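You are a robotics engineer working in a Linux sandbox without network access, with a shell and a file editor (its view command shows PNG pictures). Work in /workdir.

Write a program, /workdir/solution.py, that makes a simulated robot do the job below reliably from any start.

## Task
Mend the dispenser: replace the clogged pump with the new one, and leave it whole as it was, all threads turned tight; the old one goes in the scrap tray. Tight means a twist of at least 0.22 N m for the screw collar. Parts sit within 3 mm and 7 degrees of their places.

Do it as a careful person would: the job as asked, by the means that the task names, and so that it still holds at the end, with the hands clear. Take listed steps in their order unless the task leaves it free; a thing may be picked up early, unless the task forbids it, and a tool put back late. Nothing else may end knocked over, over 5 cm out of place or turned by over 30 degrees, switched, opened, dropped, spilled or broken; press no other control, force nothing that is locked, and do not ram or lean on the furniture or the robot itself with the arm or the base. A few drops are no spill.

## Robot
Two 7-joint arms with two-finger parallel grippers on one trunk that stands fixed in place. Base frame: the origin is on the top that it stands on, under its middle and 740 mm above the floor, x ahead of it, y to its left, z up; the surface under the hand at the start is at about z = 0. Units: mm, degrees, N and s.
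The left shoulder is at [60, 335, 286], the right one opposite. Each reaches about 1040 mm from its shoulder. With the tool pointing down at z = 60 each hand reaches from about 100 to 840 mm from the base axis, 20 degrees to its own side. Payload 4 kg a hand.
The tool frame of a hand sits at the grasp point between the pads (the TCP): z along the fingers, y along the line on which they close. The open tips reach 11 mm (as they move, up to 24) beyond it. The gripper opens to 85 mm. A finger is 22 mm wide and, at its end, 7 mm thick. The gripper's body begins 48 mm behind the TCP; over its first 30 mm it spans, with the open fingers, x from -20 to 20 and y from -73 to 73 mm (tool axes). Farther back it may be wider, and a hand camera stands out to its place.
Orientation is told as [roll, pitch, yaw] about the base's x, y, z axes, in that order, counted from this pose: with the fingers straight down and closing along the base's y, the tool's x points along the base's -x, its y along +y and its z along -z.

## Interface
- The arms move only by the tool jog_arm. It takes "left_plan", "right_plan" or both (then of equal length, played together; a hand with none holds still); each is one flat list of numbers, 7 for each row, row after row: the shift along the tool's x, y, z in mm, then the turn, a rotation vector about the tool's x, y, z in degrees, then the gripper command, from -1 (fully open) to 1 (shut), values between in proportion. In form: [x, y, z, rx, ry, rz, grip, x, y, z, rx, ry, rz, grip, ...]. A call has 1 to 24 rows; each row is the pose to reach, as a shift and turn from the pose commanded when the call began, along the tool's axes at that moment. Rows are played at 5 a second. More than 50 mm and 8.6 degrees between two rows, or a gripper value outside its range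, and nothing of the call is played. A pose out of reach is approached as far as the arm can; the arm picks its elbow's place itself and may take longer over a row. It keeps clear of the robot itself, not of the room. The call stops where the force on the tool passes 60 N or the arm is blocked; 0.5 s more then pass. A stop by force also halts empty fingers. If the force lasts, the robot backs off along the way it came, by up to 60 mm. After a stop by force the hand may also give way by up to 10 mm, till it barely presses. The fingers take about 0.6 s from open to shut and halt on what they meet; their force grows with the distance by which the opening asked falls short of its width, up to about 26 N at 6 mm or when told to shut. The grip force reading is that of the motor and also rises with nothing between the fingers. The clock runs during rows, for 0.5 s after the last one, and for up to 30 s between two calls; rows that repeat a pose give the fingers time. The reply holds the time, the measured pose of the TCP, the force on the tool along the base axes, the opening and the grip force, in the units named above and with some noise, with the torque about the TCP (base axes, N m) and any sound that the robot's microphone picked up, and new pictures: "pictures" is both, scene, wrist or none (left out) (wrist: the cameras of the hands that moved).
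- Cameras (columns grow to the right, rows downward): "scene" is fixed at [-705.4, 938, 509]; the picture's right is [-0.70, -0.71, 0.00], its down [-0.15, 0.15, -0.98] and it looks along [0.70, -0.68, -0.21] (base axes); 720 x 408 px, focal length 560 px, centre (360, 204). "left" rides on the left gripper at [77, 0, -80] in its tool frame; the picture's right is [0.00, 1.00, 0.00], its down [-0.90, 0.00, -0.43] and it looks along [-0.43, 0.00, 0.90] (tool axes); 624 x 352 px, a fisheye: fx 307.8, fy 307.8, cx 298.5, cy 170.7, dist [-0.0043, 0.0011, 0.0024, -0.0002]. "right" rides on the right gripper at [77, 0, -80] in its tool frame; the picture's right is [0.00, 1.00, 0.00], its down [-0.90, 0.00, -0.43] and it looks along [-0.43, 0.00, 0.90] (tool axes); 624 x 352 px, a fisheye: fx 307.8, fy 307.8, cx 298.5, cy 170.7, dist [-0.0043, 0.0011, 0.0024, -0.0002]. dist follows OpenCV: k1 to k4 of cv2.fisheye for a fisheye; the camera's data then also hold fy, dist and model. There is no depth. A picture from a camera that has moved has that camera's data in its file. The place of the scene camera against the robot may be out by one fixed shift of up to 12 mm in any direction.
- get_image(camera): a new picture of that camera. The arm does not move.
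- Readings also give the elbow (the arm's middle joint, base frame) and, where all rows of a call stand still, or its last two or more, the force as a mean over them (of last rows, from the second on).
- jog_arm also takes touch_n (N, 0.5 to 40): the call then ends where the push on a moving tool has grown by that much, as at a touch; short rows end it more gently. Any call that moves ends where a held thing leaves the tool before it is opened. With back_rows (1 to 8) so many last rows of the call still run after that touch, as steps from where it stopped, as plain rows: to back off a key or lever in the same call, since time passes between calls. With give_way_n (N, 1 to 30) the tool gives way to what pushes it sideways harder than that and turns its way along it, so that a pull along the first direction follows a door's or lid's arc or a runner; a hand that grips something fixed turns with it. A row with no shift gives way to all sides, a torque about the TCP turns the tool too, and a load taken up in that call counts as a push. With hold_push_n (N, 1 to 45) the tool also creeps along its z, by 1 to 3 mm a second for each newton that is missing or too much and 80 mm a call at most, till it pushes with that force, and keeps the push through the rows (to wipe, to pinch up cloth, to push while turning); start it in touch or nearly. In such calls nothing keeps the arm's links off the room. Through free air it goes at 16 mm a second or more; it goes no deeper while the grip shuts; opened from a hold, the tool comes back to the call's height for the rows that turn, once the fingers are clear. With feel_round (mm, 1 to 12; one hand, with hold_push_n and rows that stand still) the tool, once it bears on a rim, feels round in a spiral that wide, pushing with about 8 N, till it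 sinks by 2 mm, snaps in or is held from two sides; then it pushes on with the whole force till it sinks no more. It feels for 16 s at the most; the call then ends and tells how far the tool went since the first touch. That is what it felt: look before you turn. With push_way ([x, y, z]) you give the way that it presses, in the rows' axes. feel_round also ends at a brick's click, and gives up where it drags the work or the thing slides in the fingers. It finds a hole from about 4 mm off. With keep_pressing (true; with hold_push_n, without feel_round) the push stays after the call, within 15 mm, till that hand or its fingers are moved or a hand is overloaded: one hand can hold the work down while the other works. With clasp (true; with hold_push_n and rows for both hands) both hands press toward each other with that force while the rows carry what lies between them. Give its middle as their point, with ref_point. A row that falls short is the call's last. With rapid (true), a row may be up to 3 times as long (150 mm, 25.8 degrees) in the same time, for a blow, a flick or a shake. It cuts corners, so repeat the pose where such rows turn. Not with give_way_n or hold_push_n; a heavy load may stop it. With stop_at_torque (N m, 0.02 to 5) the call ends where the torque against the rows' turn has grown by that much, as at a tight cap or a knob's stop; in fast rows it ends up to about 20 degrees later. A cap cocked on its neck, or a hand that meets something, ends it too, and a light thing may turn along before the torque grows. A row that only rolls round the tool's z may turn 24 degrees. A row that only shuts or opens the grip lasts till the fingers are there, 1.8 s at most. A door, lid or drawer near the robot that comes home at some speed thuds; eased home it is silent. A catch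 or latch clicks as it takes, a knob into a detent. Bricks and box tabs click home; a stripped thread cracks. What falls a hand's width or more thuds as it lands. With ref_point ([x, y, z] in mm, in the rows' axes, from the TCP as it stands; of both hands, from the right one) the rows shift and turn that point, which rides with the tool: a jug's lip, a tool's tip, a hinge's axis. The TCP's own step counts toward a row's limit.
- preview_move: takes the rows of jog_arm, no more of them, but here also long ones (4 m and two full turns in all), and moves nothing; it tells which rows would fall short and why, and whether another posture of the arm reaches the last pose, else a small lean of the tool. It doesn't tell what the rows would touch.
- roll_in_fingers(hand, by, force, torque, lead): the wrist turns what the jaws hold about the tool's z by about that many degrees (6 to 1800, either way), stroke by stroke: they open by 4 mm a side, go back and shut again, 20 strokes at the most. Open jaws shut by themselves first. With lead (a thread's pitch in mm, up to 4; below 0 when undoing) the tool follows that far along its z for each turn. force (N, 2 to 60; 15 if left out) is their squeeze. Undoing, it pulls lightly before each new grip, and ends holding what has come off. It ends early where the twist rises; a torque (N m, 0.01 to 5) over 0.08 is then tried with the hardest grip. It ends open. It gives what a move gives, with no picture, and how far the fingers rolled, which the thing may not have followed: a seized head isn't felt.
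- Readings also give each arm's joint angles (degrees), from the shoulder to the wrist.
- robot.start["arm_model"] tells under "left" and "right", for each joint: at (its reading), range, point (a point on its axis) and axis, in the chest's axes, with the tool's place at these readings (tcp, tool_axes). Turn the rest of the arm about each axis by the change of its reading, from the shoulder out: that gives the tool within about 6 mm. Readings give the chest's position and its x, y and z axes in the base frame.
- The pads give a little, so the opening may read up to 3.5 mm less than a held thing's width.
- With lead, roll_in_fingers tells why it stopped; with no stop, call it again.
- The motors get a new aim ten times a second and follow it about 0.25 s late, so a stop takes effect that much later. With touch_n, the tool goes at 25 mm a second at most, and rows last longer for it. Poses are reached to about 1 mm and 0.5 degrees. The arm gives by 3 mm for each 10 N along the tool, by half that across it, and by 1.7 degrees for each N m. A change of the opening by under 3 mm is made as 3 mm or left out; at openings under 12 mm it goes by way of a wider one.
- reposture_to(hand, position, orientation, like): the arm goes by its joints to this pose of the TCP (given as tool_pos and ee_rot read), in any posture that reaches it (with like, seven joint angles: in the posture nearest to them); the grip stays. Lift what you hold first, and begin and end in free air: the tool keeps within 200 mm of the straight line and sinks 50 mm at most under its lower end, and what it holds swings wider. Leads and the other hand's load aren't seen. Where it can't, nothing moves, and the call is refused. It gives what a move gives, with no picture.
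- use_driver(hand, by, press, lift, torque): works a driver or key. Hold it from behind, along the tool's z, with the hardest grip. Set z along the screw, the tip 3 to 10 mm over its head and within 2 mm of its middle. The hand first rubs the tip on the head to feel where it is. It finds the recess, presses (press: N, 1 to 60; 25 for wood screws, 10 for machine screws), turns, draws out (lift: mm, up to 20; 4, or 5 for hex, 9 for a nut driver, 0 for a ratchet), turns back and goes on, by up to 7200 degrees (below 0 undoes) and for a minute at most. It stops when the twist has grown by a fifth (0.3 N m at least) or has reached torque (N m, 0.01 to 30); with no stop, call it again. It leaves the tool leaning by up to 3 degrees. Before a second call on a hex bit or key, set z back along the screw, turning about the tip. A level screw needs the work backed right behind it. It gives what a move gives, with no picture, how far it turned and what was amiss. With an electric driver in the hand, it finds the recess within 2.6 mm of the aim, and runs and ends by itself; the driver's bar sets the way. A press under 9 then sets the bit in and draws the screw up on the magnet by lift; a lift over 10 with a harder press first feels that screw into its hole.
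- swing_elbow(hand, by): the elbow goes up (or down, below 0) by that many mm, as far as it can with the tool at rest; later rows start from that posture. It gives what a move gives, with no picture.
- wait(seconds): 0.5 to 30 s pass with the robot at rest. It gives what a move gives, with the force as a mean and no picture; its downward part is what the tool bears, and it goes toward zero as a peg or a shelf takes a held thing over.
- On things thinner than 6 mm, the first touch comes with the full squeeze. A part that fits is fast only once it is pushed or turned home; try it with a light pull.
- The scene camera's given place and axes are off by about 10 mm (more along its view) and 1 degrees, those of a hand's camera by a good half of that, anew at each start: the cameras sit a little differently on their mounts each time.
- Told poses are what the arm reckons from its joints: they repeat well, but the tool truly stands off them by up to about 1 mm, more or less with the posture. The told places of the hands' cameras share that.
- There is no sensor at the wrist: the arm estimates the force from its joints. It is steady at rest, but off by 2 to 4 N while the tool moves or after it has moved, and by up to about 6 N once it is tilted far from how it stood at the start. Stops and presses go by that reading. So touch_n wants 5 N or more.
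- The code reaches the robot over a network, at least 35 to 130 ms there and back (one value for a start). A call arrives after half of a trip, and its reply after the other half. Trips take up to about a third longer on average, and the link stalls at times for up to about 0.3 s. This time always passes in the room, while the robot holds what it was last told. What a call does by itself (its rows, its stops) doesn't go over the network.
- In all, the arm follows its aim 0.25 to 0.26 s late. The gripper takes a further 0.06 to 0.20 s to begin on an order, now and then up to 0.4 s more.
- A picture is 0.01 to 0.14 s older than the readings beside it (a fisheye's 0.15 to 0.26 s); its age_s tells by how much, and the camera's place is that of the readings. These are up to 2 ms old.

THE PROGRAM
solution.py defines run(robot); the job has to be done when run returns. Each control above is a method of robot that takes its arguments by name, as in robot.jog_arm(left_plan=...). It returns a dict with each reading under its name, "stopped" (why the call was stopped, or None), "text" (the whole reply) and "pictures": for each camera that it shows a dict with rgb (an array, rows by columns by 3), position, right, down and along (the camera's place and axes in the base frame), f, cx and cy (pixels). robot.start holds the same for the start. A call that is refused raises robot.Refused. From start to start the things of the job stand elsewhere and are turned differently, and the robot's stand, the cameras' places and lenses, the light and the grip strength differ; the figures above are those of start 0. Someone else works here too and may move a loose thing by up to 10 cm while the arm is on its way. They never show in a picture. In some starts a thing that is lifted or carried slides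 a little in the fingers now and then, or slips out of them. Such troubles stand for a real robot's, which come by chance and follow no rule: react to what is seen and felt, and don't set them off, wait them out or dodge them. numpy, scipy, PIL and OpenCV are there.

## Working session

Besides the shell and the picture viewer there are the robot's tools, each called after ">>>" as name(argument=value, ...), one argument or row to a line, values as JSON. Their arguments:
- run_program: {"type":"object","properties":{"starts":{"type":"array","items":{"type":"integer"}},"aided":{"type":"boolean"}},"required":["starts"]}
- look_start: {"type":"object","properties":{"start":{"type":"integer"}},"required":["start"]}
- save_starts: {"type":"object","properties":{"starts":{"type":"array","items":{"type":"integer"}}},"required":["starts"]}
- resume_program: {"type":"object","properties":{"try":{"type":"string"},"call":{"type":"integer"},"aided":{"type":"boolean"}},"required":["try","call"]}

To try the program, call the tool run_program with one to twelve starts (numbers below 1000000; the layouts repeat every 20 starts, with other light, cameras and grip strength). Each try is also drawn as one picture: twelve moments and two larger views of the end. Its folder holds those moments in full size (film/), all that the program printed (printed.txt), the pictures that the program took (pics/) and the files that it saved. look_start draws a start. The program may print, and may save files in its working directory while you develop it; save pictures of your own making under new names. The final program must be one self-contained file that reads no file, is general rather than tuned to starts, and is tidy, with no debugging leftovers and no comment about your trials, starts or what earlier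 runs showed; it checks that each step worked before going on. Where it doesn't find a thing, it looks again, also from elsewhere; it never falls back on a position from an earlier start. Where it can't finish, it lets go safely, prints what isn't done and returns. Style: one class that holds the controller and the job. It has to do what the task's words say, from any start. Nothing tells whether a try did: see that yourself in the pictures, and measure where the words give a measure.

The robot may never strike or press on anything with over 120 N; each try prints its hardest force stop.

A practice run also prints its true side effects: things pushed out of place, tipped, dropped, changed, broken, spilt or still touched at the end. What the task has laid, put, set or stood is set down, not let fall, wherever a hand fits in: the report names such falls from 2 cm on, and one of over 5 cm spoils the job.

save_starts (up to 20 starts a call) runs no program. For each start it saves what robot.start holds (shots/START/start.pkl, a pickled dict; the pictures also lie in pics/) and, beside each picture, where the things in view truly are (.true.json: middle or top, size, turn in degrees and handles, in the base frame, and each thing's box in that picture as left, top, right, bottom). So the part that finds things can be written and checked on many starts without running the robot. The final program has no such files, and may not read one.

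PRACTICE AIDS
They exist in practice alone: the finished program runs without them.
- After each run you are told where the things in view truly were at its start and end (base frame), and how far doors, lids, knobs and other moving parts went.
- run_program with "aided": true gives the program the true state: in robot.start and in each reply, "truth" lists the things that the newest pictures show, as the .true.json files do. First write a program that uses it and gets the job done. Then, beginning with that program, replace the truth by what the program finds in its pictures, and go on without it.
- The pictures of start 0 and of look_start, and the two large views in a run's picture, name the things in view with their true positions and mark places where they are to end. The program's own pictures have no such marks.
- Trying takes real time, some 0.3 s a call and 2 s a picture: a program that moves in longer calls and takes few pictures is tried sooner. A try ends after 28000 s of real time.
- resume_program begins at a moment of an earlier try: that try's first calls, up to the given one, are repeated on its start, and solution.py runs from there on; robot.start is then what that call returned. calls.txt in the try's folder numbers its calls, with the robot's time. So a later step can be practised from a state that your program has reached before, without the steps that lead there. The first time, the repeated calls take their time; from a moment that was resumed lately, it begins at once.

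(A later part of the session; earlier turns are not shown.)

View /tmp/sc0.png

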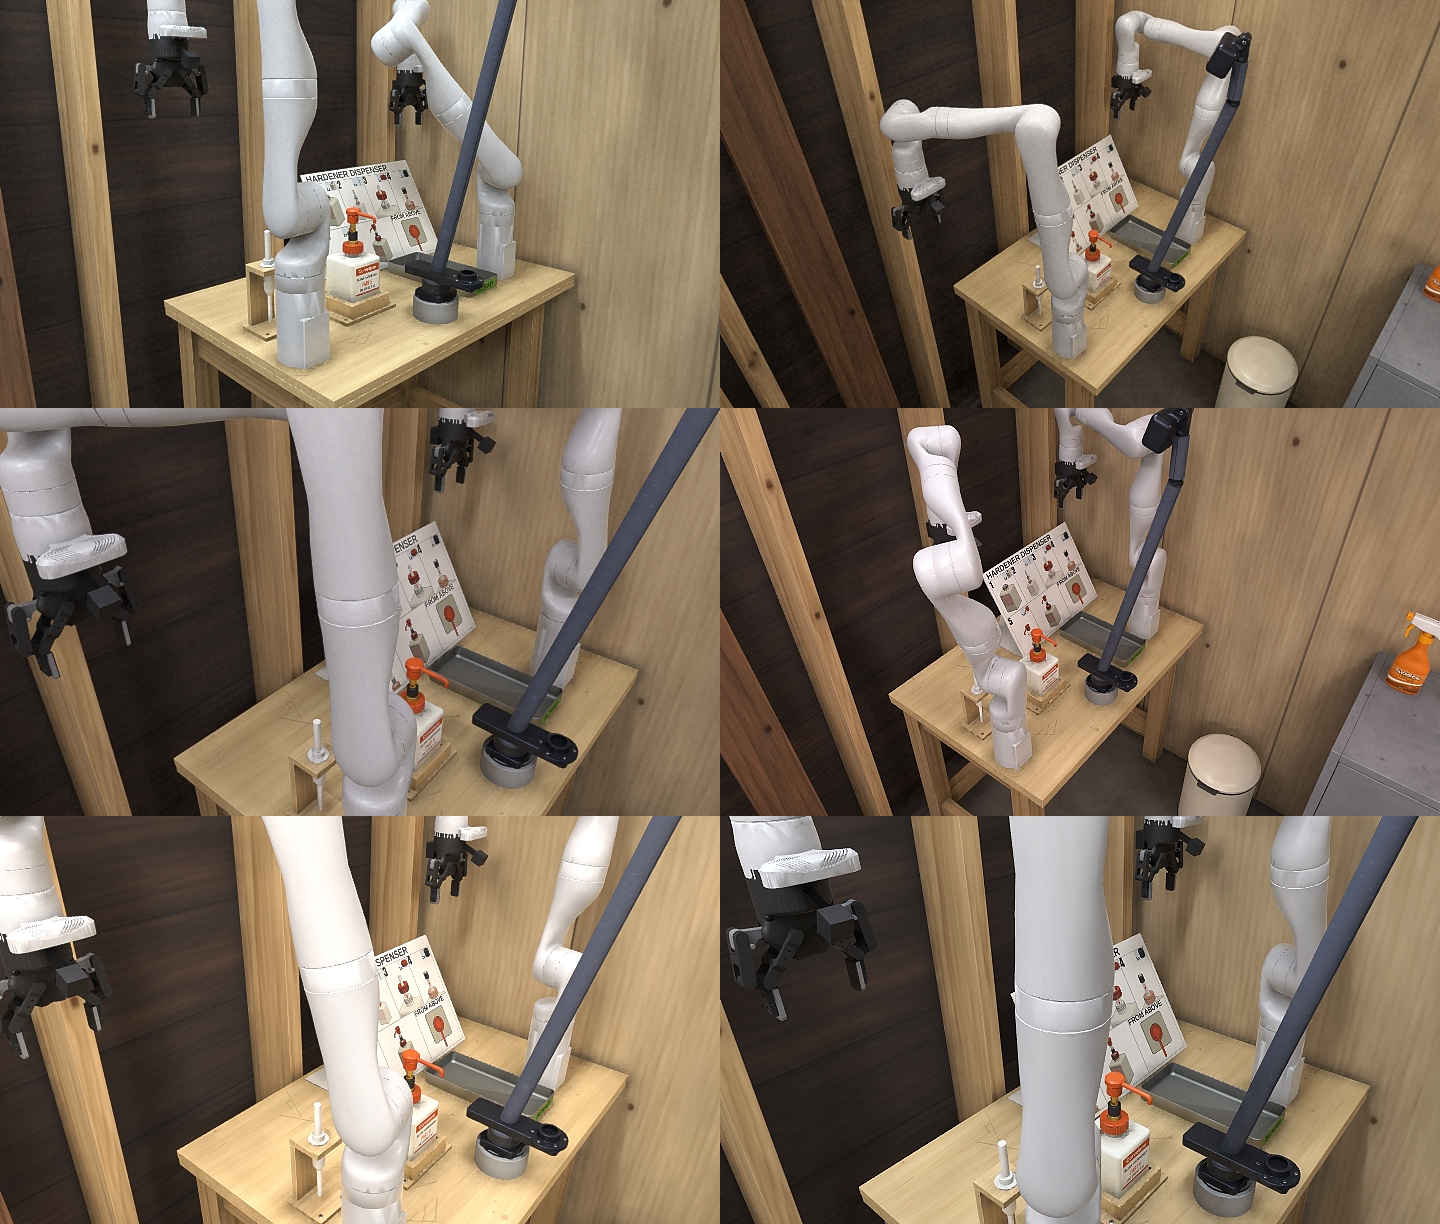

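View /tmp/sc1.png

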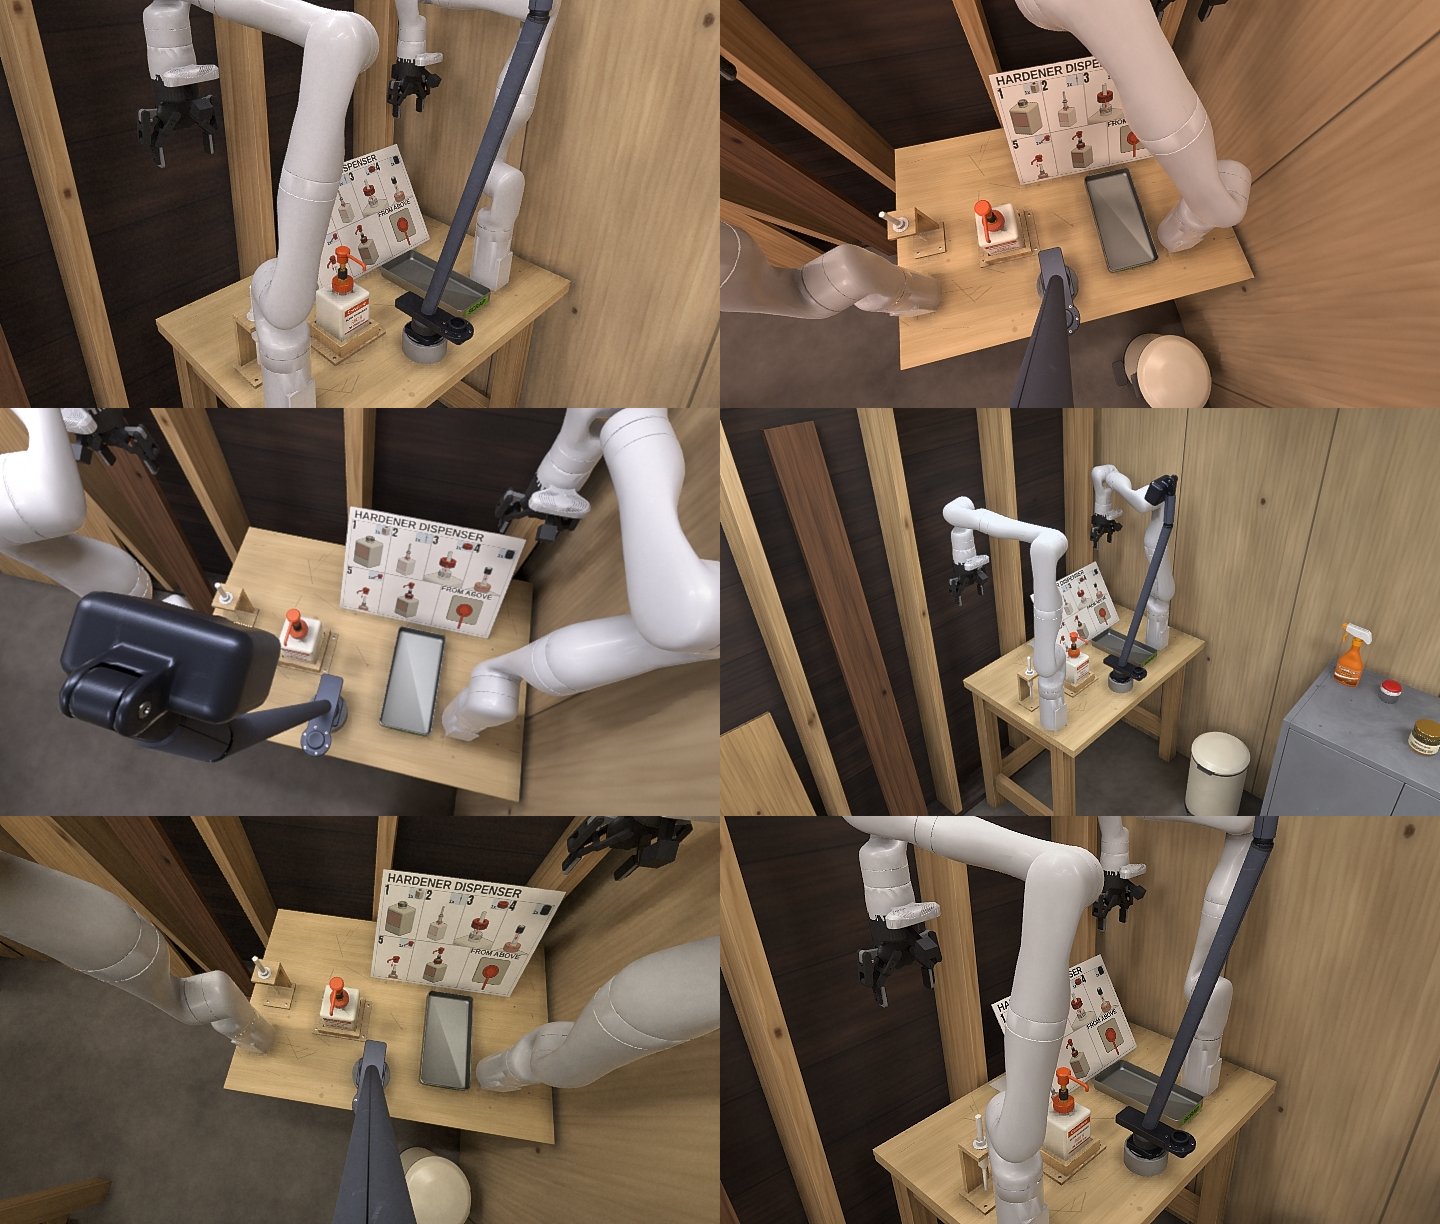

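View /tmp/sc2.png

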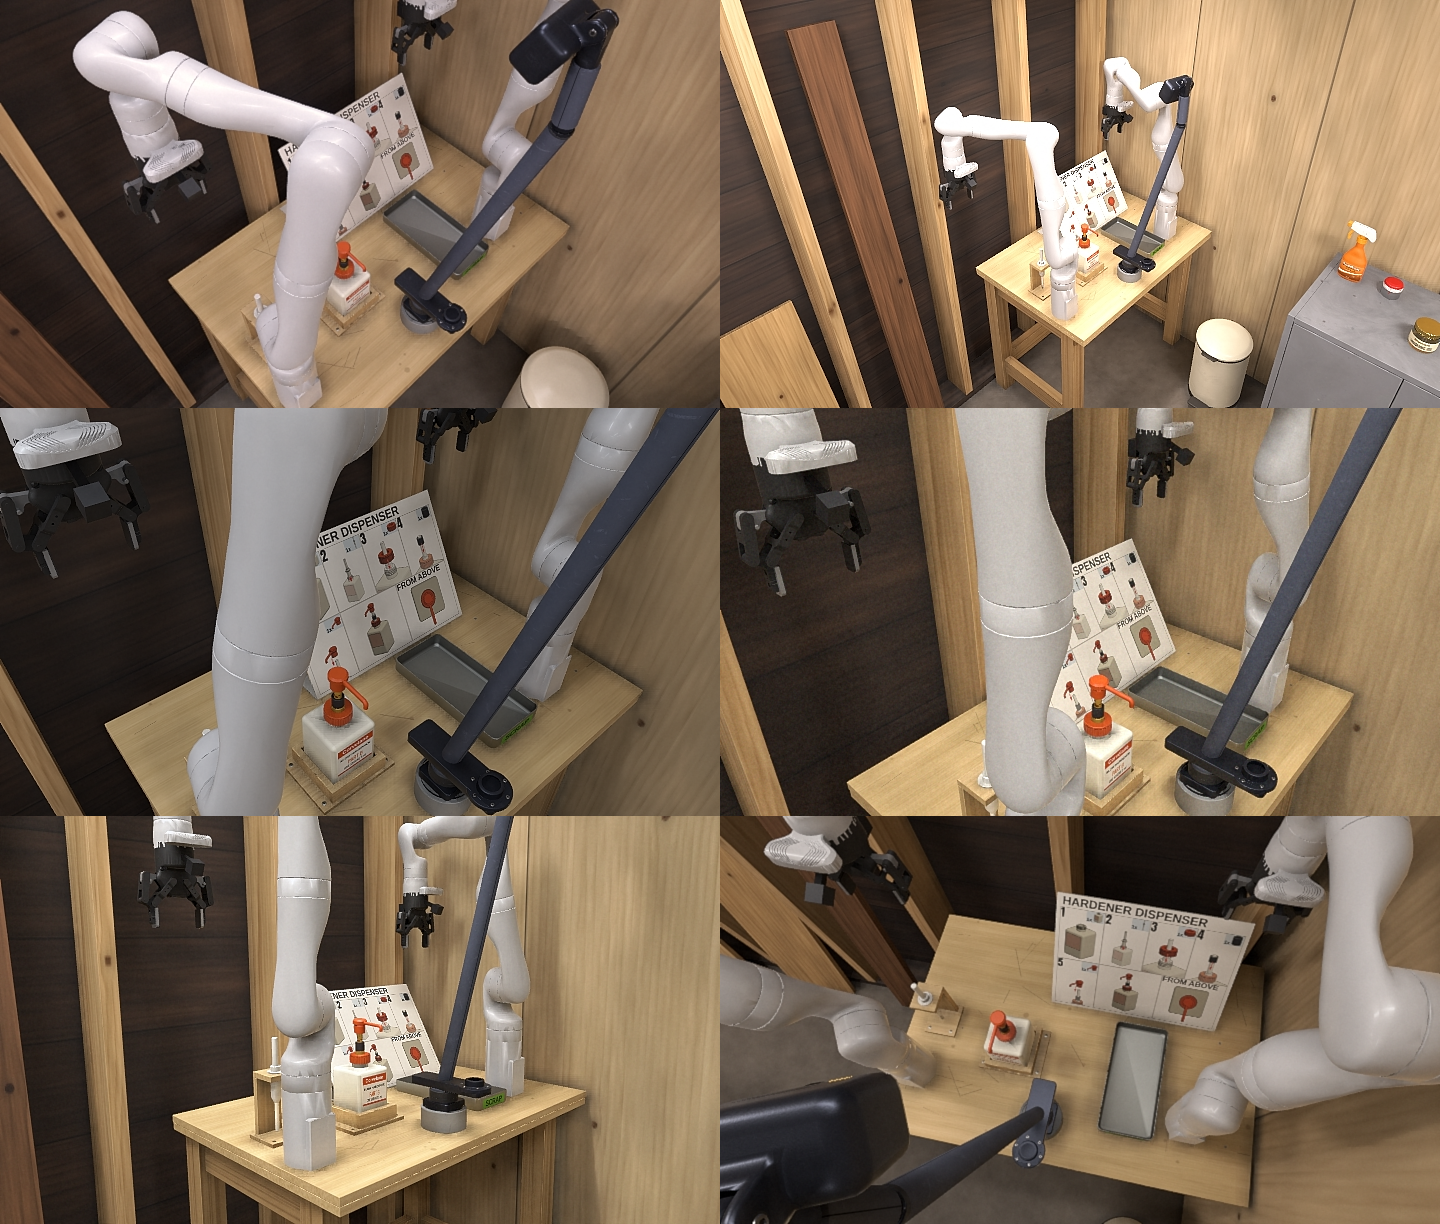

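>>> look_start(
  start=7,
)

```text
time_s: 0.0
left_tool_pos: [342.7, 421.9, 457.1]
left_ee_rot: [0.0, 0.0, 0.0]
left_wrist_force: [0.0, 0.0, 0.0]
left_ft_torque: [0.0, 0.0, 0.0]
left_finger_gap: 85.1
left_grip_force: 0.0
left_joint angles: [-20.5, -1.5, -2.1, 80.4, -0.1, 101.1, -161.7]
left_elbow: [47.9, 330.9, 705.9]
right_tool_pos: [373.7, -335.0, 390.2]
right_ee_rot: [0.0, 0.0, 0.1]
right_wrist_force: [0.0, 0.0, 0.0]
right_ft_torque: [0.0, 0.0, 0.0]
right_finger_gap: 85.1
right_grip_force: 0.1
right_joint angles: [-122.9, -41.2, -59.6, 90.1, -37.1, 109.5, -123.1]
right_elbow: [206.0, -89.0, 598.8]
chest position: [0.0, 0.2, 285.7]
chest axes: [[1.0, 0.0, 0.0], [0.0, 1.0, 0.0], [0.0, 0.0, 1.0]]
head pan, tilt: [-14.0, 68.8]
pictures: runs/002_start7/pics/000_scene.png, runs/002_start7/pics/000_right.png, runs/002_start7/pics/000_left.png
```

```bash
mkdir -p /workdir/dev; cd /workdir; cat > dev/base.py <<'EOF'
import numpy as np, cv2, pickle
from scipy.spatial.transform import Rotation as Rot
R0=np.diag([-1.,1.,-1.])
def ori(r=0,p=0,y=0): return Rot.from_euler('xyz',[r,p,y],degrees=True).as_matrix()@R0
def rpy(R): return Rot.from_matrix(R@R0).as_euler('xyz',degrees=True)
class B:
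    def __init__(s,robot):
        s.r=robot; s.last=dict(robot.start); s.grip={h:(-1 if s.last[h+'_finger_gap']>83 else 1) for h in('left','right')}; s.n=0
    def upd(s,r,h=None,tag=''):
        s.last.update(r)
        if h: print(tag,'t',r['time_s'],h,r[h+'_tool_pos'],r[h+'_ee_rot'],'F',r[h+'_wrist_force'],'T',r[h+'_ft_torque'],'gap',r[h+'_finger_gap'],r[h+'_grip_force'],'q',r[h+'_joint angles'],r['stopped'])
        return r
    def pose(s,h): return np.array(s.last[h+'_tool_pos'],float),ori(*s.last[h+'_ee_rot'])
    def rows(s,h,p,R,g,step=40,ang=8):
        p0,Ra=s.pose(h)
        if p is None:p=p0
        if R is None:R=Ra
        d=Ra.T@(np.array(p)-p0); w=Rot.from_matrix(Ra.T@R).as_rotvec(degrees=True)
        n=int(max(1,np.ceil(np.linalg.norm(d)/step),np.ceil(np.linalg.norm(w)/ang)))
        return [[*(d*k/n),*(w*k/n),g] for k in range(1,n+1)]
    def go(s,h,p=None,R=None,g=None,step=40,ang=8,hold=0,tag='go',**kw):
        if g is not None:s.grip[h]=g
        while True:
            rows=s.rows(h,p,R,s.grip[h],step,ang)
            rows+= [rows[-1]]*hold
            r=s.upd(s.r.jog_arm(**{h+'_plan':[float(v) for row in rows[:24] for v in row]},**kw),h,tag)
            if len(rows)<=24 or r['stopped']:return r
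    def fingers(s,h,g):
        s.grip[h]=g
        return s.upd(s.r.jog_arm(**{h+'_plan':[0,0,0,0,0,0,g]*2}),h,'fingers')
    def pic(s,h):
        r=s.r.get_image(camera=h); p=r['pictures'][h]
        s.n+=1
        pickle.dump((p,{k:v for k,v in s.last.items() if k!='pictures'},r.get('truth')),open(f'v{s.n:02d}.pkl','wb'))
        return p
EOF
cat dev/base.py > solution.py; cat >> solution.py <<'EOF'
def run(robot):
    b=B(robot); h='left'
    b.go(h,[260,150,450],ori(0,0,0)); b.pic(h)
    b.go(h,[154,105,400],ori(0,0,0)); print(b.last['text']); b.pic(h)
    b.go(h,[154,105,280],ori(0,0,0)); b.pic(h)
    b.go(h,[154,105,280],ori(0,0,-90)); b.pic(h)
    b.go(h,[154,105,280],ori(0,0,-179)); b.pic(h)
    b.go(h,[154,105,420],ori(0,0,-179)); b.pic(h)
    b.go(h,[240,105,300],ori(0,0,-179)); b.pic(h)
    b.go(h,[240,190,300],ori(0,0,-135)); b.pic(h)
    b.go(h,[215,166,200],ori(0,-30,-135)); b.pic(h)
    b.go(h,[215,166,160],ori(0,-45,-135)); b.pic(h); b.pic('scene')
    b.go(h,[240,190,330],ori(0,0,-135))
    b.go(h,[194,305,330],ori(0,0,-135)); b.pic(h)
    b.go(h,[194,305,250],ori(0,0,-179)); b.pic(h)
    b.go(h,[300,305,400],ori(0,0,-90))
    h='right'
    b.go(h,[300,-260,330],ori(0,-20,0)); b.pic(h)
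    b.go(h,[280,-100,300],ori(0,-20,0)); b.pic(h)
    b.go(h,[250,-100,220],ori(0,-20,0)); b.pic(h)
    b.pic('scene')
EOF
```

```text
(no output)
```

>>> run_program(
  starts=[10],
  aided=true,
)

```text
start 10: the program ran to its end; ended at 31 s after 34 calls; force stops 0; side effects: none; picture: runs/003_start10/film.png
truly, at the start (base frame, mm): new pump middle [194.0, 305.0, 116.0], turned -90.0 degrees; stroke sleeve middle [154.0, 105.0, 173.0], turned -90.0 degrees; pump head middle [127.0, 105.0, 218.0], turned -90.0 degrees; screw collar middle [154.0, 105.0, 146.0], turned -90.0 degrees; clogged pump middle [154.0, 105.0, 123.0], turned -90.0 degrees; scrap tray top [134.0, -195.0, 4.0], turned -90.0 degrees; leaflet middle [393.0, -165.0, 133.0], turned -90.0 degrees
truly, at the end (base frame, mm): new pump middle [194.0, 305.0, 116.0], turned -90.0 degrees; stroke sleeve middle [154.0, 105.0, 173.0], turned -90.0 degrees; pump head middle [127.0, 105.0, 218.0], turned -90.0 degrees; screw collar middle [154.0, 105.0, 146.0], turned -90.0 degrees; clogged pump middle [154.0, 105.0, 123.0], turned -90.0 degrees; scrap tray top [134.0, -195.0, 4.0], turned -90.0 degrees; leaflet middle [393.0, -165.0, 133.0], turned -90.0 degrees; slow hardener can middle [154.0, 105.0, 79.0], turned -90.0 degrees; scrap tray middle [134.0, -195.0, 16.0], turned -90.0 degrees
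o t 4.8 left [153.8, 104.8, 380.8] [0.0, 0.1, -0.1] F [-0.8, -0.1, 0.8] T [0.0, -0.02, 0.33] gap 85.2 0.1 q [-52.5, -47.2, -43.8, 100.4, -33.6, 113.5, -175.3] None
go t 7.8 left [153.6, 104.7, 280.1] [-0.1, -0.2, -90.1] F [-1.3, 1.6, -1.5] T [-0.31, -0.09, 0.16] gap 85.2 0.1 q [-28.9, -28.4, -61.7, 116.7, -25.5, 78.8, -114.2] None
go t 10.8 left [154.7, 104.8, 279.6] [-0.1, 0.1, -178.7] F [0.3, 0.9, -0.6] T [0.02, 0.11, 0.09] gap 85.2 0.1 q [-0.6, -11.2, -55.4, 116.7, -9.6, 70.1, -52.3] None
go t 12.2 left [152.9, 105.1, 420.6] [0.0, 0.3, -178.8] F [-0.7, 0.5, -2.3] T [-0.25, -0.04, 0.03] gap 85.2 0.0 q [1.2, -15.2, -45.9, 93.1, -10.7, 97.2, -48.8] None
go t 13.6 left [240.1, 104.8, 299.2] [0.1, -0.2, -179.3] F [-1.5, 0.3, 0.9] T [-0.25, -0.15, 0.24] gap 85.2 0.1 q [-0.3, -0.3, -50.1, 108.3, -0.4, 71.9, -50.4] None
go t 15.4 left [240.3, 190.1, 300.2] [0.1, 0.0, -134.7] F [0.1, 1.1, -2.1] T [-0.14, -0.14, 0.16] gap 85.2 0.0 q [-11.6, -12.6, -38.0, 115.8, -8.0, 74.2, -68.9] None
go t 16.9 left [213.8, 166.0, 200.2] [-0.1, -29.9, -135.4] F [-1.9, -0.9, 0.1] T [0.19, -0.19, 0.27] gap 85.2 0.0 q [-14.4, 10.2, -29.6, 129.1, -23.9, 60.1, -44.7] None
go t 17.9 left [215.7, 166.4, 159.0] [-0.3, -45.1, -134.5] F [-1.3, 1.2, -0.9] T [-0.05, 0.04, 0.75] gap 85.2 0.1 q [-20.5, 29.3, -28.8, 129.6, -25.9, 56.3, -33.3] None
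go t 19.8 left [239.2, 189.9, 331.1] [0.5, 0.0, -135.1] F [0.2, 0.6, -1.9] T [-0.06, 0.09, 0.19] gap 85.2 0.1 q [-12.7, -14.7, -36.6, 111.1, -9.0, 80.3, -66.5] None
go t 21.3 left [193.8, 305.1, 330.5] [-0.3, 0.0, -135.2] F [0.3, -0.6, -1.6] T [-0.01, 0.05, 0.23] gap 85.2 0.0 q [-14.0, -25.5, -11.9, 119.5, -4.9, 85.7, -41.2] None
go t 23.1 left [194.6, 305.3, 249.7] [-0.2, -0.2, -178.8] F [-0.8, -0.3, -1.2] T [-0.06, -0.05, 0.35] gap 85.2 0.0 q [0.8, -21.4, -5.6, 133.3, -2.0, 68.2, -6.4] None
go t 26.2 left [299.3, 305.1, 400.3] [0.3, -0.1, -89.8] F [-0.4, 0.2, -0.8] T [-0.06, -0.06, 0.1] gap 85.2 0.1 q [-21.6, -10.6, -20.7, 97.9, -3.8, 91.8, -89.1] None
go t 27.9 right [299.8, -260.4, 329.9] [-0.1, -20.5, 0.1] F [2.0, -0.7, -0.9] T [0.14, 0.31, 0.02] gap 85.2 0.1 q [-63.6, -40.7, -34.1, 121.6, -33.3, 76.8, -143.9] None
go t 30.1 right [280.0, -99.5, 300.2] [-0.5, -19.8, 0.0] F [0.4, -2.0, -1.5] T [0.19, 0.02, 0.13] gap 85.2 0.1 q [-84.1, -75.9, -29.2, 115.0, -55.1, 116.7, -141.3] None
go t 31.0 right [272.6, -99.7, 281.5] [0.0, -19.7, 0.0] F [2.1, 0.7, -0.2] T [-0.23, 0.37, 0.05] gap 85.2 0.0 q [-84.0, -78.3, -28.5, 118.4, -55.4, 117.3, -139.7] None
```

```bash
cd /workdir; ls runs/003_start10 runs/003_start10/pics; head -c 3500 runs/003_start10/printed.txt; cat > dev/sheet.py <<'EOF'
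import sys,glob
from PIL import Image,ImageDraw
def sheet(files,out,cols=2,scale=1.0,crop=None):
    ims=[Image.open(f).convert('RGB') for f in files]
    if crop: ims=[i.crop(crop) for i in ims]
    w=int(max(i.width for i in ims)*scale);h=int(max(i.height for i in ims)*scale)
    W=Image.new('RGB',(w*cols,h*((len(ims)+cols-1)//cols)))
    for k,(i,f) in enumerate(zip(ims,files)):
        i=i.resize((int(i.width*scale),int(i.height*scale)),Image.LANCZOS)
        ImageDraw.Draw(i).text((3,3),'/'.join(f.split('/')[-3:]).replace('/pics',''),fill=(0,255,0))
        W.paste(i,((k%cols)*w,(k//cols)*h))
    W.save(out)
if __name__=='__main__':
    import argparse
    a=argparse.ArgumentParser();a.add_argument('f',nargs='+');a.add_argument('-c',type=int,default=2);a.add_argument('-s',type=float,default=1);a.add_argument('-o',default='/tmp/s.png');a.add_argument('-crop',type=int,nargs=4)
    a=a.parse_args();sheet(a.f,a.o,a.c,a.s,a.crop)
EOF
python3 dev/sheet.py runs/003_start10/pics/*left.png -c 3
```

```text
runs/003_start10:
calls.txt
film
film.png
pics
printed.txt
solution.py
v01.pkl
v02.pkl
v03.pkl
v04.pkl
v05.pkl
v06.pkl
v07.pkl
v08.pkl
v09.pkl
v10.pkl
v11.pkl
v12.pkl
v13.pkl
v14.pkl
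v15.pkl
v16.pkl
v17.pkl

runs/003_start10/pics:
000_left.json
000_left.png
000_right.json
000_right.png
000_scene.json
000_scene.png
002_left.json
002_left.png
004_left.json
004_left.png
006_left.json
006_left.png
009_left.json
009_left.png
011_left.json
011_left.png
013_left.json
013_left.png
016_left.json
016_left.png
018_left.json
018_left.png
020_left.json
020_left.png
022_left.json
022_left.png
023_scene.json
023_scene.png
026_left.json
026_left.png
029_left.json
029_left.png
032_right.json
032_right.png
035_right.json
035_right.png
037_right.json
037_right.png
038_scene.json
038_scene.png
go t 2.5 left [260.6, 149.9, 449.5] [0.1, 0.0, 0.0] F [-0.8, 1.2, -0.8] T [-0.15, 0.09, 0.02] gap 85.2 0.0 q [-67.3, -30.5, -56.1, 84.2, -26.9, 111.7, -175.3] None
go t 4.0 left [153.3, 105.0, 400.1] [0.0, -0.2, -0.1] F [0.9, 0.8, 0.2] T [-0.21, 0.19, 0.28] gap 85.2 0.0 q [-53.2, -46.5, -42.5, 97.0, -33.2, 116.3, -175.3] None
time_s: 4.0
left_tool_pos: [153.3, 105.0, 400.1]
left_ee_rot: [0.0, -0.2, -0.1]
left_wrist_force: [0.9, 0.8, 0.2]
left_ft_torque: [-0.21, 0.19, 0.28]
left_finger_gap: 85.2
left_grip_force: 0.0
left_joint angles: [-53.2, -46.5, -42.5, 97.0, -33.2, 116.3, -175.3]
left_elbow: [-130.0, 88.0, 572.9]
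right_tool_pos: [373.5, -335.2, 390.2]
right_ee_rot: [0.0, 0.1, 0.0]
right_wrist_force: [0.3, 0.0, -0.1]
right_ft_torque: [-0.01, 0.01, 0.01]
right_finger_gap: 85.2
right_grip_force: 0.0
right_joint angles: [-106.1, -11.8, -86.8, 89.8, -11.8, 90.9, -160.8]
right_elbow: [75.2, -238.1, 696.0]
left joints allow a turn about the tool's z of: [360.0, 0.0]
chest position: [-0.0, -0.1, 285.8]
chest axes: [[1.0, 0.0, 0.0], [0.0, 1.0, 0.0], [0.0, 0.0, 1.0]]
head pan, tilt: [7.6, 70.9]
go t 4.8 left [153.8, 104.8, 380.8] [0.0, 0.1, -0.1] F [-0.8, -0.1, 0.8] T [0.0, -0.02, 0.33] gap 85.2 0.1 q [-52.5, -47.2, -43.8, 100.4, -33.6, 113.5, -175.3] None
go t 7.8 left [153.6, 104.7, 280.1] [-0.1, -0.2, -90.1] F [-1.3, 1.6, -1.5] T [-0.31, -0.09, 0.16] gap 85.2 0.1 q [-28.9, -28.4, -61.7, 116.7, -25.5, 78.8, -114.2] None
go t 10.8 left [154.7, 104.8, 279.6] [-0.1, 0.1, -178.7] F [0.3, 0.9, -0.6] T [0.02, 0.11, 0.09] gap 85.2 0.1 q [-0.6, -11.2, -55.4, 116.7, -9.6, 70.1, -52.3] None
go t 12.2 left [152.9, 105.1, 420.6] [0.0, 0.3, -178.8] F [-0.7, 0.5, -2.3] T [-0.25, -0.04, 0.03] gap 85.2 0.0 q [1.2, -15.2, -45.9, 93.1, -10.7, 97.2, -48.8] None
go t 13.6 left [240.1, 104.8, 299.2] [0.1, -0.2, -179.3] F [-1.5, 0.3, 0.9] T [-0.25, -0.15, 0.24] gap 85.2 0.1 q [-0.3, -0.3, -50.1, 108.3, -0.4, 71.9, -50.4] None
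go t 15.4 left [240.3, 190.1, 300.2] [0.1, 0.0, -134.7] F [0.1, 1.1, -2.1] T [-0.14, -0.14, 0.16] gap 85.2 0.0 q [-11.6, -12.6, -38.0, 115.8, -8.0, 74.2, -68.9] None
go t 16.9 left [213.8, 166.0, 200.2] [-0.1, -29.9, -135.4] F [-1.9, -0.9, 0.1] T [0.19, -0.19, 0.27] gap 85.2 0.0 q [-14.4, 10.2, -29.6, 129.1, -23.9, 60.1, -44.7] None
go t 17.9 left [215.7, 166.4, 159.0] [-0.3, -45.1, -134.5] F [-1.3, 1.2, -0.9] T [-0.05, 0.04, 0.75] gap 85.2 0.1 q [-20.5, 29.3, -28.8, 129.6, -25.9, 56.3, -33.3] None
go t 19.8 left [239.2, 189.9, 331.1] [0.5, 0.0, -135.1] F [0.2, 0.6, -1.9] T [-0.06, 0.09, 0.19] gap 85.2 0.1 q [-12.7, -14.7, -36.6, 111.1, -9.0, 80.3, -66.5] None
go t 21.3 left [193.8, 305.1, 330.5] [-0.3, 0.0, -135.2] F [0.3, -0.6, -1.6] T [-0.01, 0.05, 0.23] gap 85.2 0.0 q [-14.0, -25.5, -11.9, 119.5, -4.9, 85.7, -41.2] None
go t 23.1 left [194.6, 305.3, 249.7] [-0.2, -0.2, -178.8] F [-0.8, -0.3, -1.2] T [-0.06, -0.05, 0.35] gap 85.2 0.0 q [0.8, -21.4, -5.6, 133.3, -2.0, 68.2, -6.4] None
go t 26.2 left [299.3, 305.1, 400.3] [0.3, -0.1, -89.8] F [-0.4, 0.2, -0.8] T [-0.06, -0.06, 0.1] gap 85.2 0.1 q [-21.6, -10.6, -20.7, 97.9, -3.8, 91.8, -89.1] None
go t 27.9 right [299.8, -260.4, 329.9] [-0.1, -20.5, 0.1] F [2.0, -0.7, -0.9] T [0.14, 0.31, 0.02] gap 85.2 0.1 q [-63.6, -40.7, -34.1, 121.6, -33.3, 76.8, -143.9] None
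go t 30.1 right [280.0, -99.5, 300.2] [-0.5, -19.8, 0.0] F [0.4, -2.0, -1.5] T [0.19, 0.02, 0.13] gap 85.2 0.1 q [-84.1, -75.9, -29.2, 115.0, -55.1, 116.7, -141.3] None
go t 31.0 right [272.6, -99.7, 281.5] [0.0, -19.7, 0.0] F [2.1
```

View /tmp/s.png

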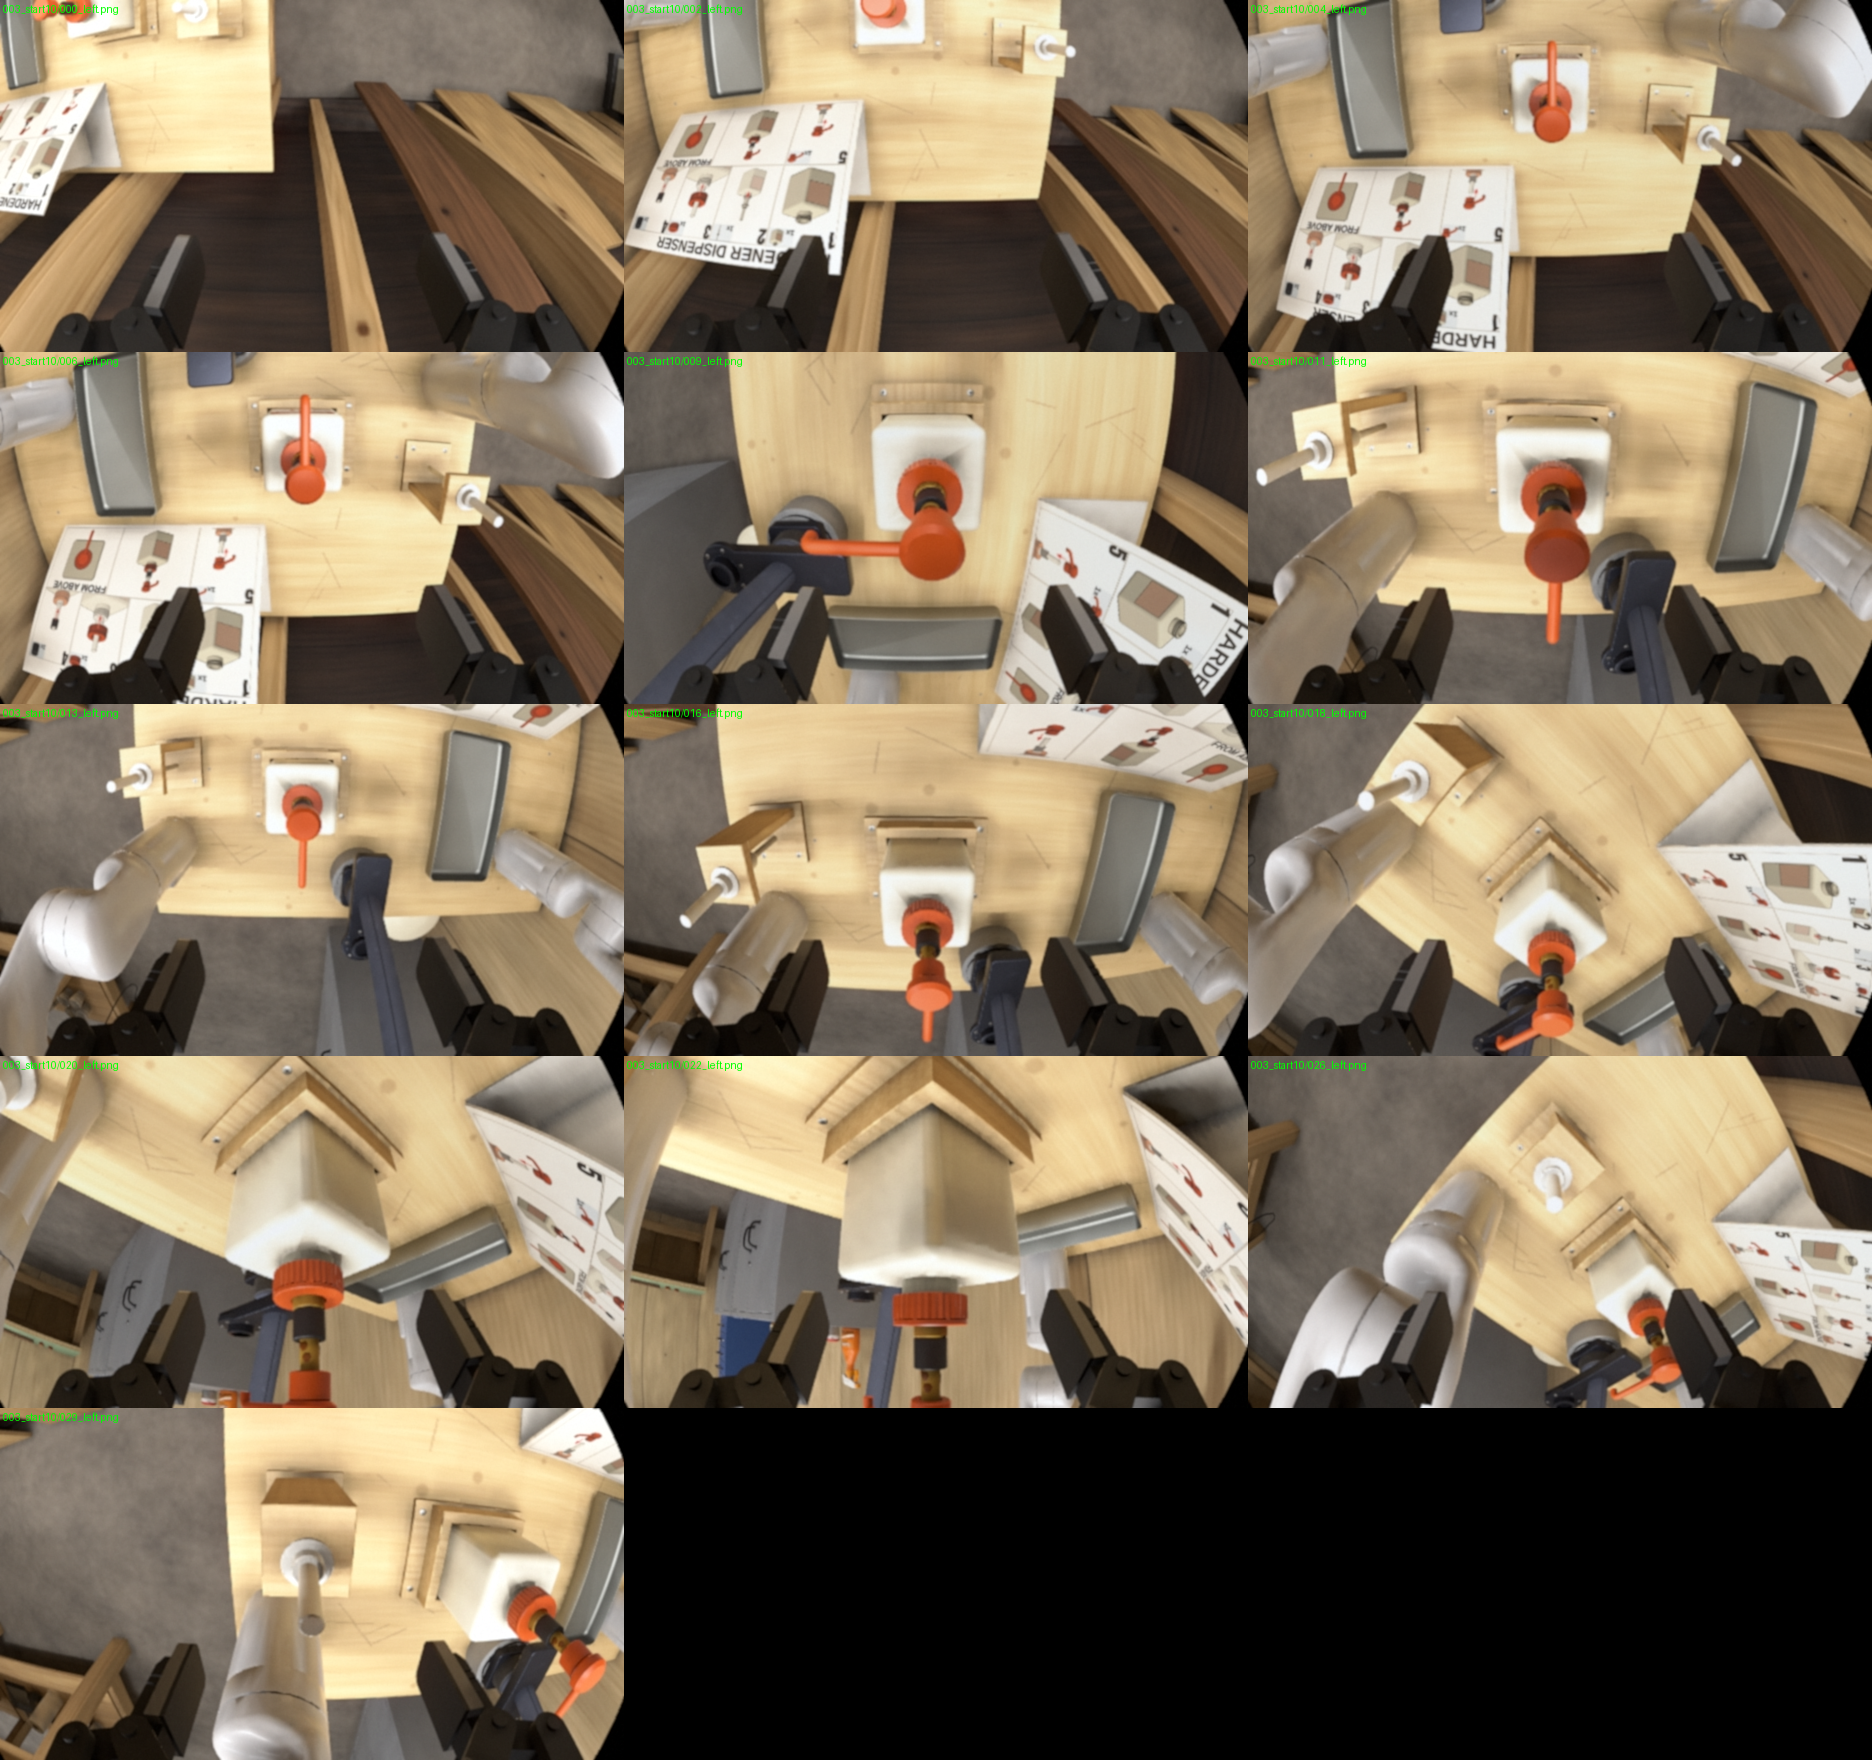

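```bash
cd /workdir; python3 -c "
from PIL import Image
P='runs/003_start10/pics/'
W=Image.new('RGB',(1872,704+640))
W.paste(Image.open(P+'032_right.png').rotate(180).resize((1248,704),Image.LANCZOS),(0,0))
W.paste(Image.open(P+'035_right.png').rotate(180).crop((150,0,462,352)).resize((624,704),Image.LANCZOS),(1248,0))
W.paste(Image.open(P+'022_left.png').crop((240,192,380,352)).rotate(180).resize((560,640),Image.LANCZOS),(0,704))
W.paste(Image.open(P+'020_left.png').crop((240,192,380,352)).rotate(180).resize((560,640),Image.LANCZOS),(560,704))
W.paste(Image.open(P+'029_left.png').crop((240,90,380,250)).rotate(180).resize((560,640),Image.LANCZOS),(1120,704))
W.save('/tmp/s.png')
"
```

```text
(no output)
```

View /tmp/s.png

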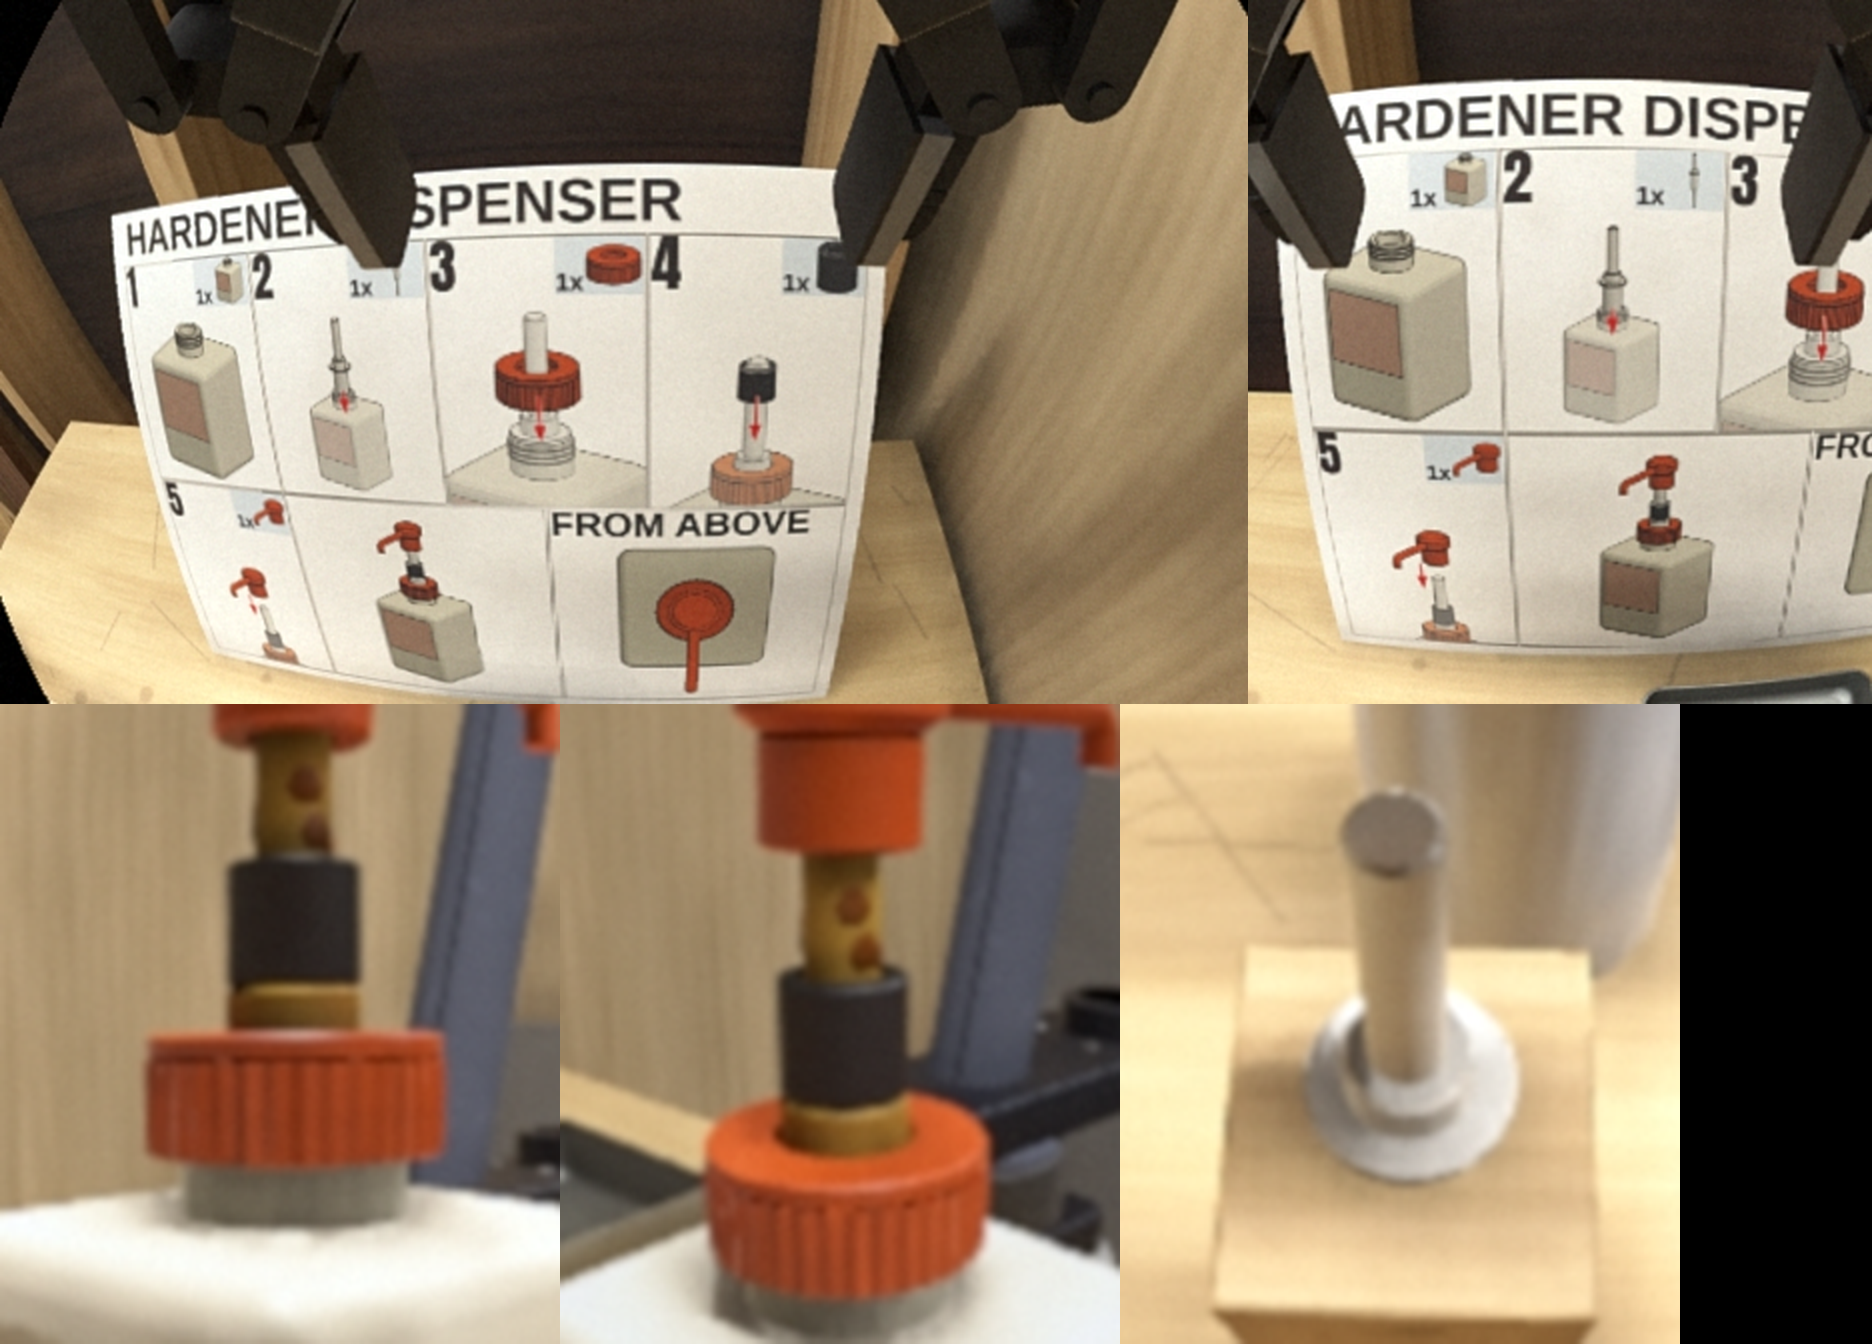

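```bash
cd /workdir; cat >> dev/base.py <<'EOF'
    def truth(s,cam='scene'):
        r=s.r.get_image(camera=cam)
        for t in r.get('truth',[]):
            if t['name'] not in('leaflet','scrap tray'): print('    ',t['name'],t.get('centre'),'yaw',t.get('yaw'),'tilt',t.get('tilt'),t.get('foot_top_z'),t.get('size') if 'can' in t['name'] else '')
def G(mm): return float(np.clip(1-2*mm/85,-1,1))
EOF
sed -i "s/,'q',r\[h+'_joint angles'\],/,'q7',r[h+'_joint angles'][6],/" dev/base.py
cat dev/base.py > solution.py; cat >> solution.py <<'EOF'
def run(robot):
    b=B(robot); h='left'
    b.go(h,[260,250,420],ori(0,0,-90))
    R=ori(0,0,180)
    b.go(h,[154,105,300],R)
    for i in range(4): b.go(h,[154,105,270],R,g=G(55))
    b.go(h,[154,105,235],R,step=10,touch_n=8)
    for i in range(2): b.go(h,[154,105,235],R)
    b.pic(h)
    b.fingers(h,1); b.pic(h); b.truth()
    for k in range(1,9):
        b.upd(robot.jog_arm(left_plan=[0,0,-2,0,0,0,1]),h,'pull')
    b.truth()
    b.go(h,[154,105,275],R,step=5); b.pic(h); b.truth()
EOF
```

```text
(no output)
```

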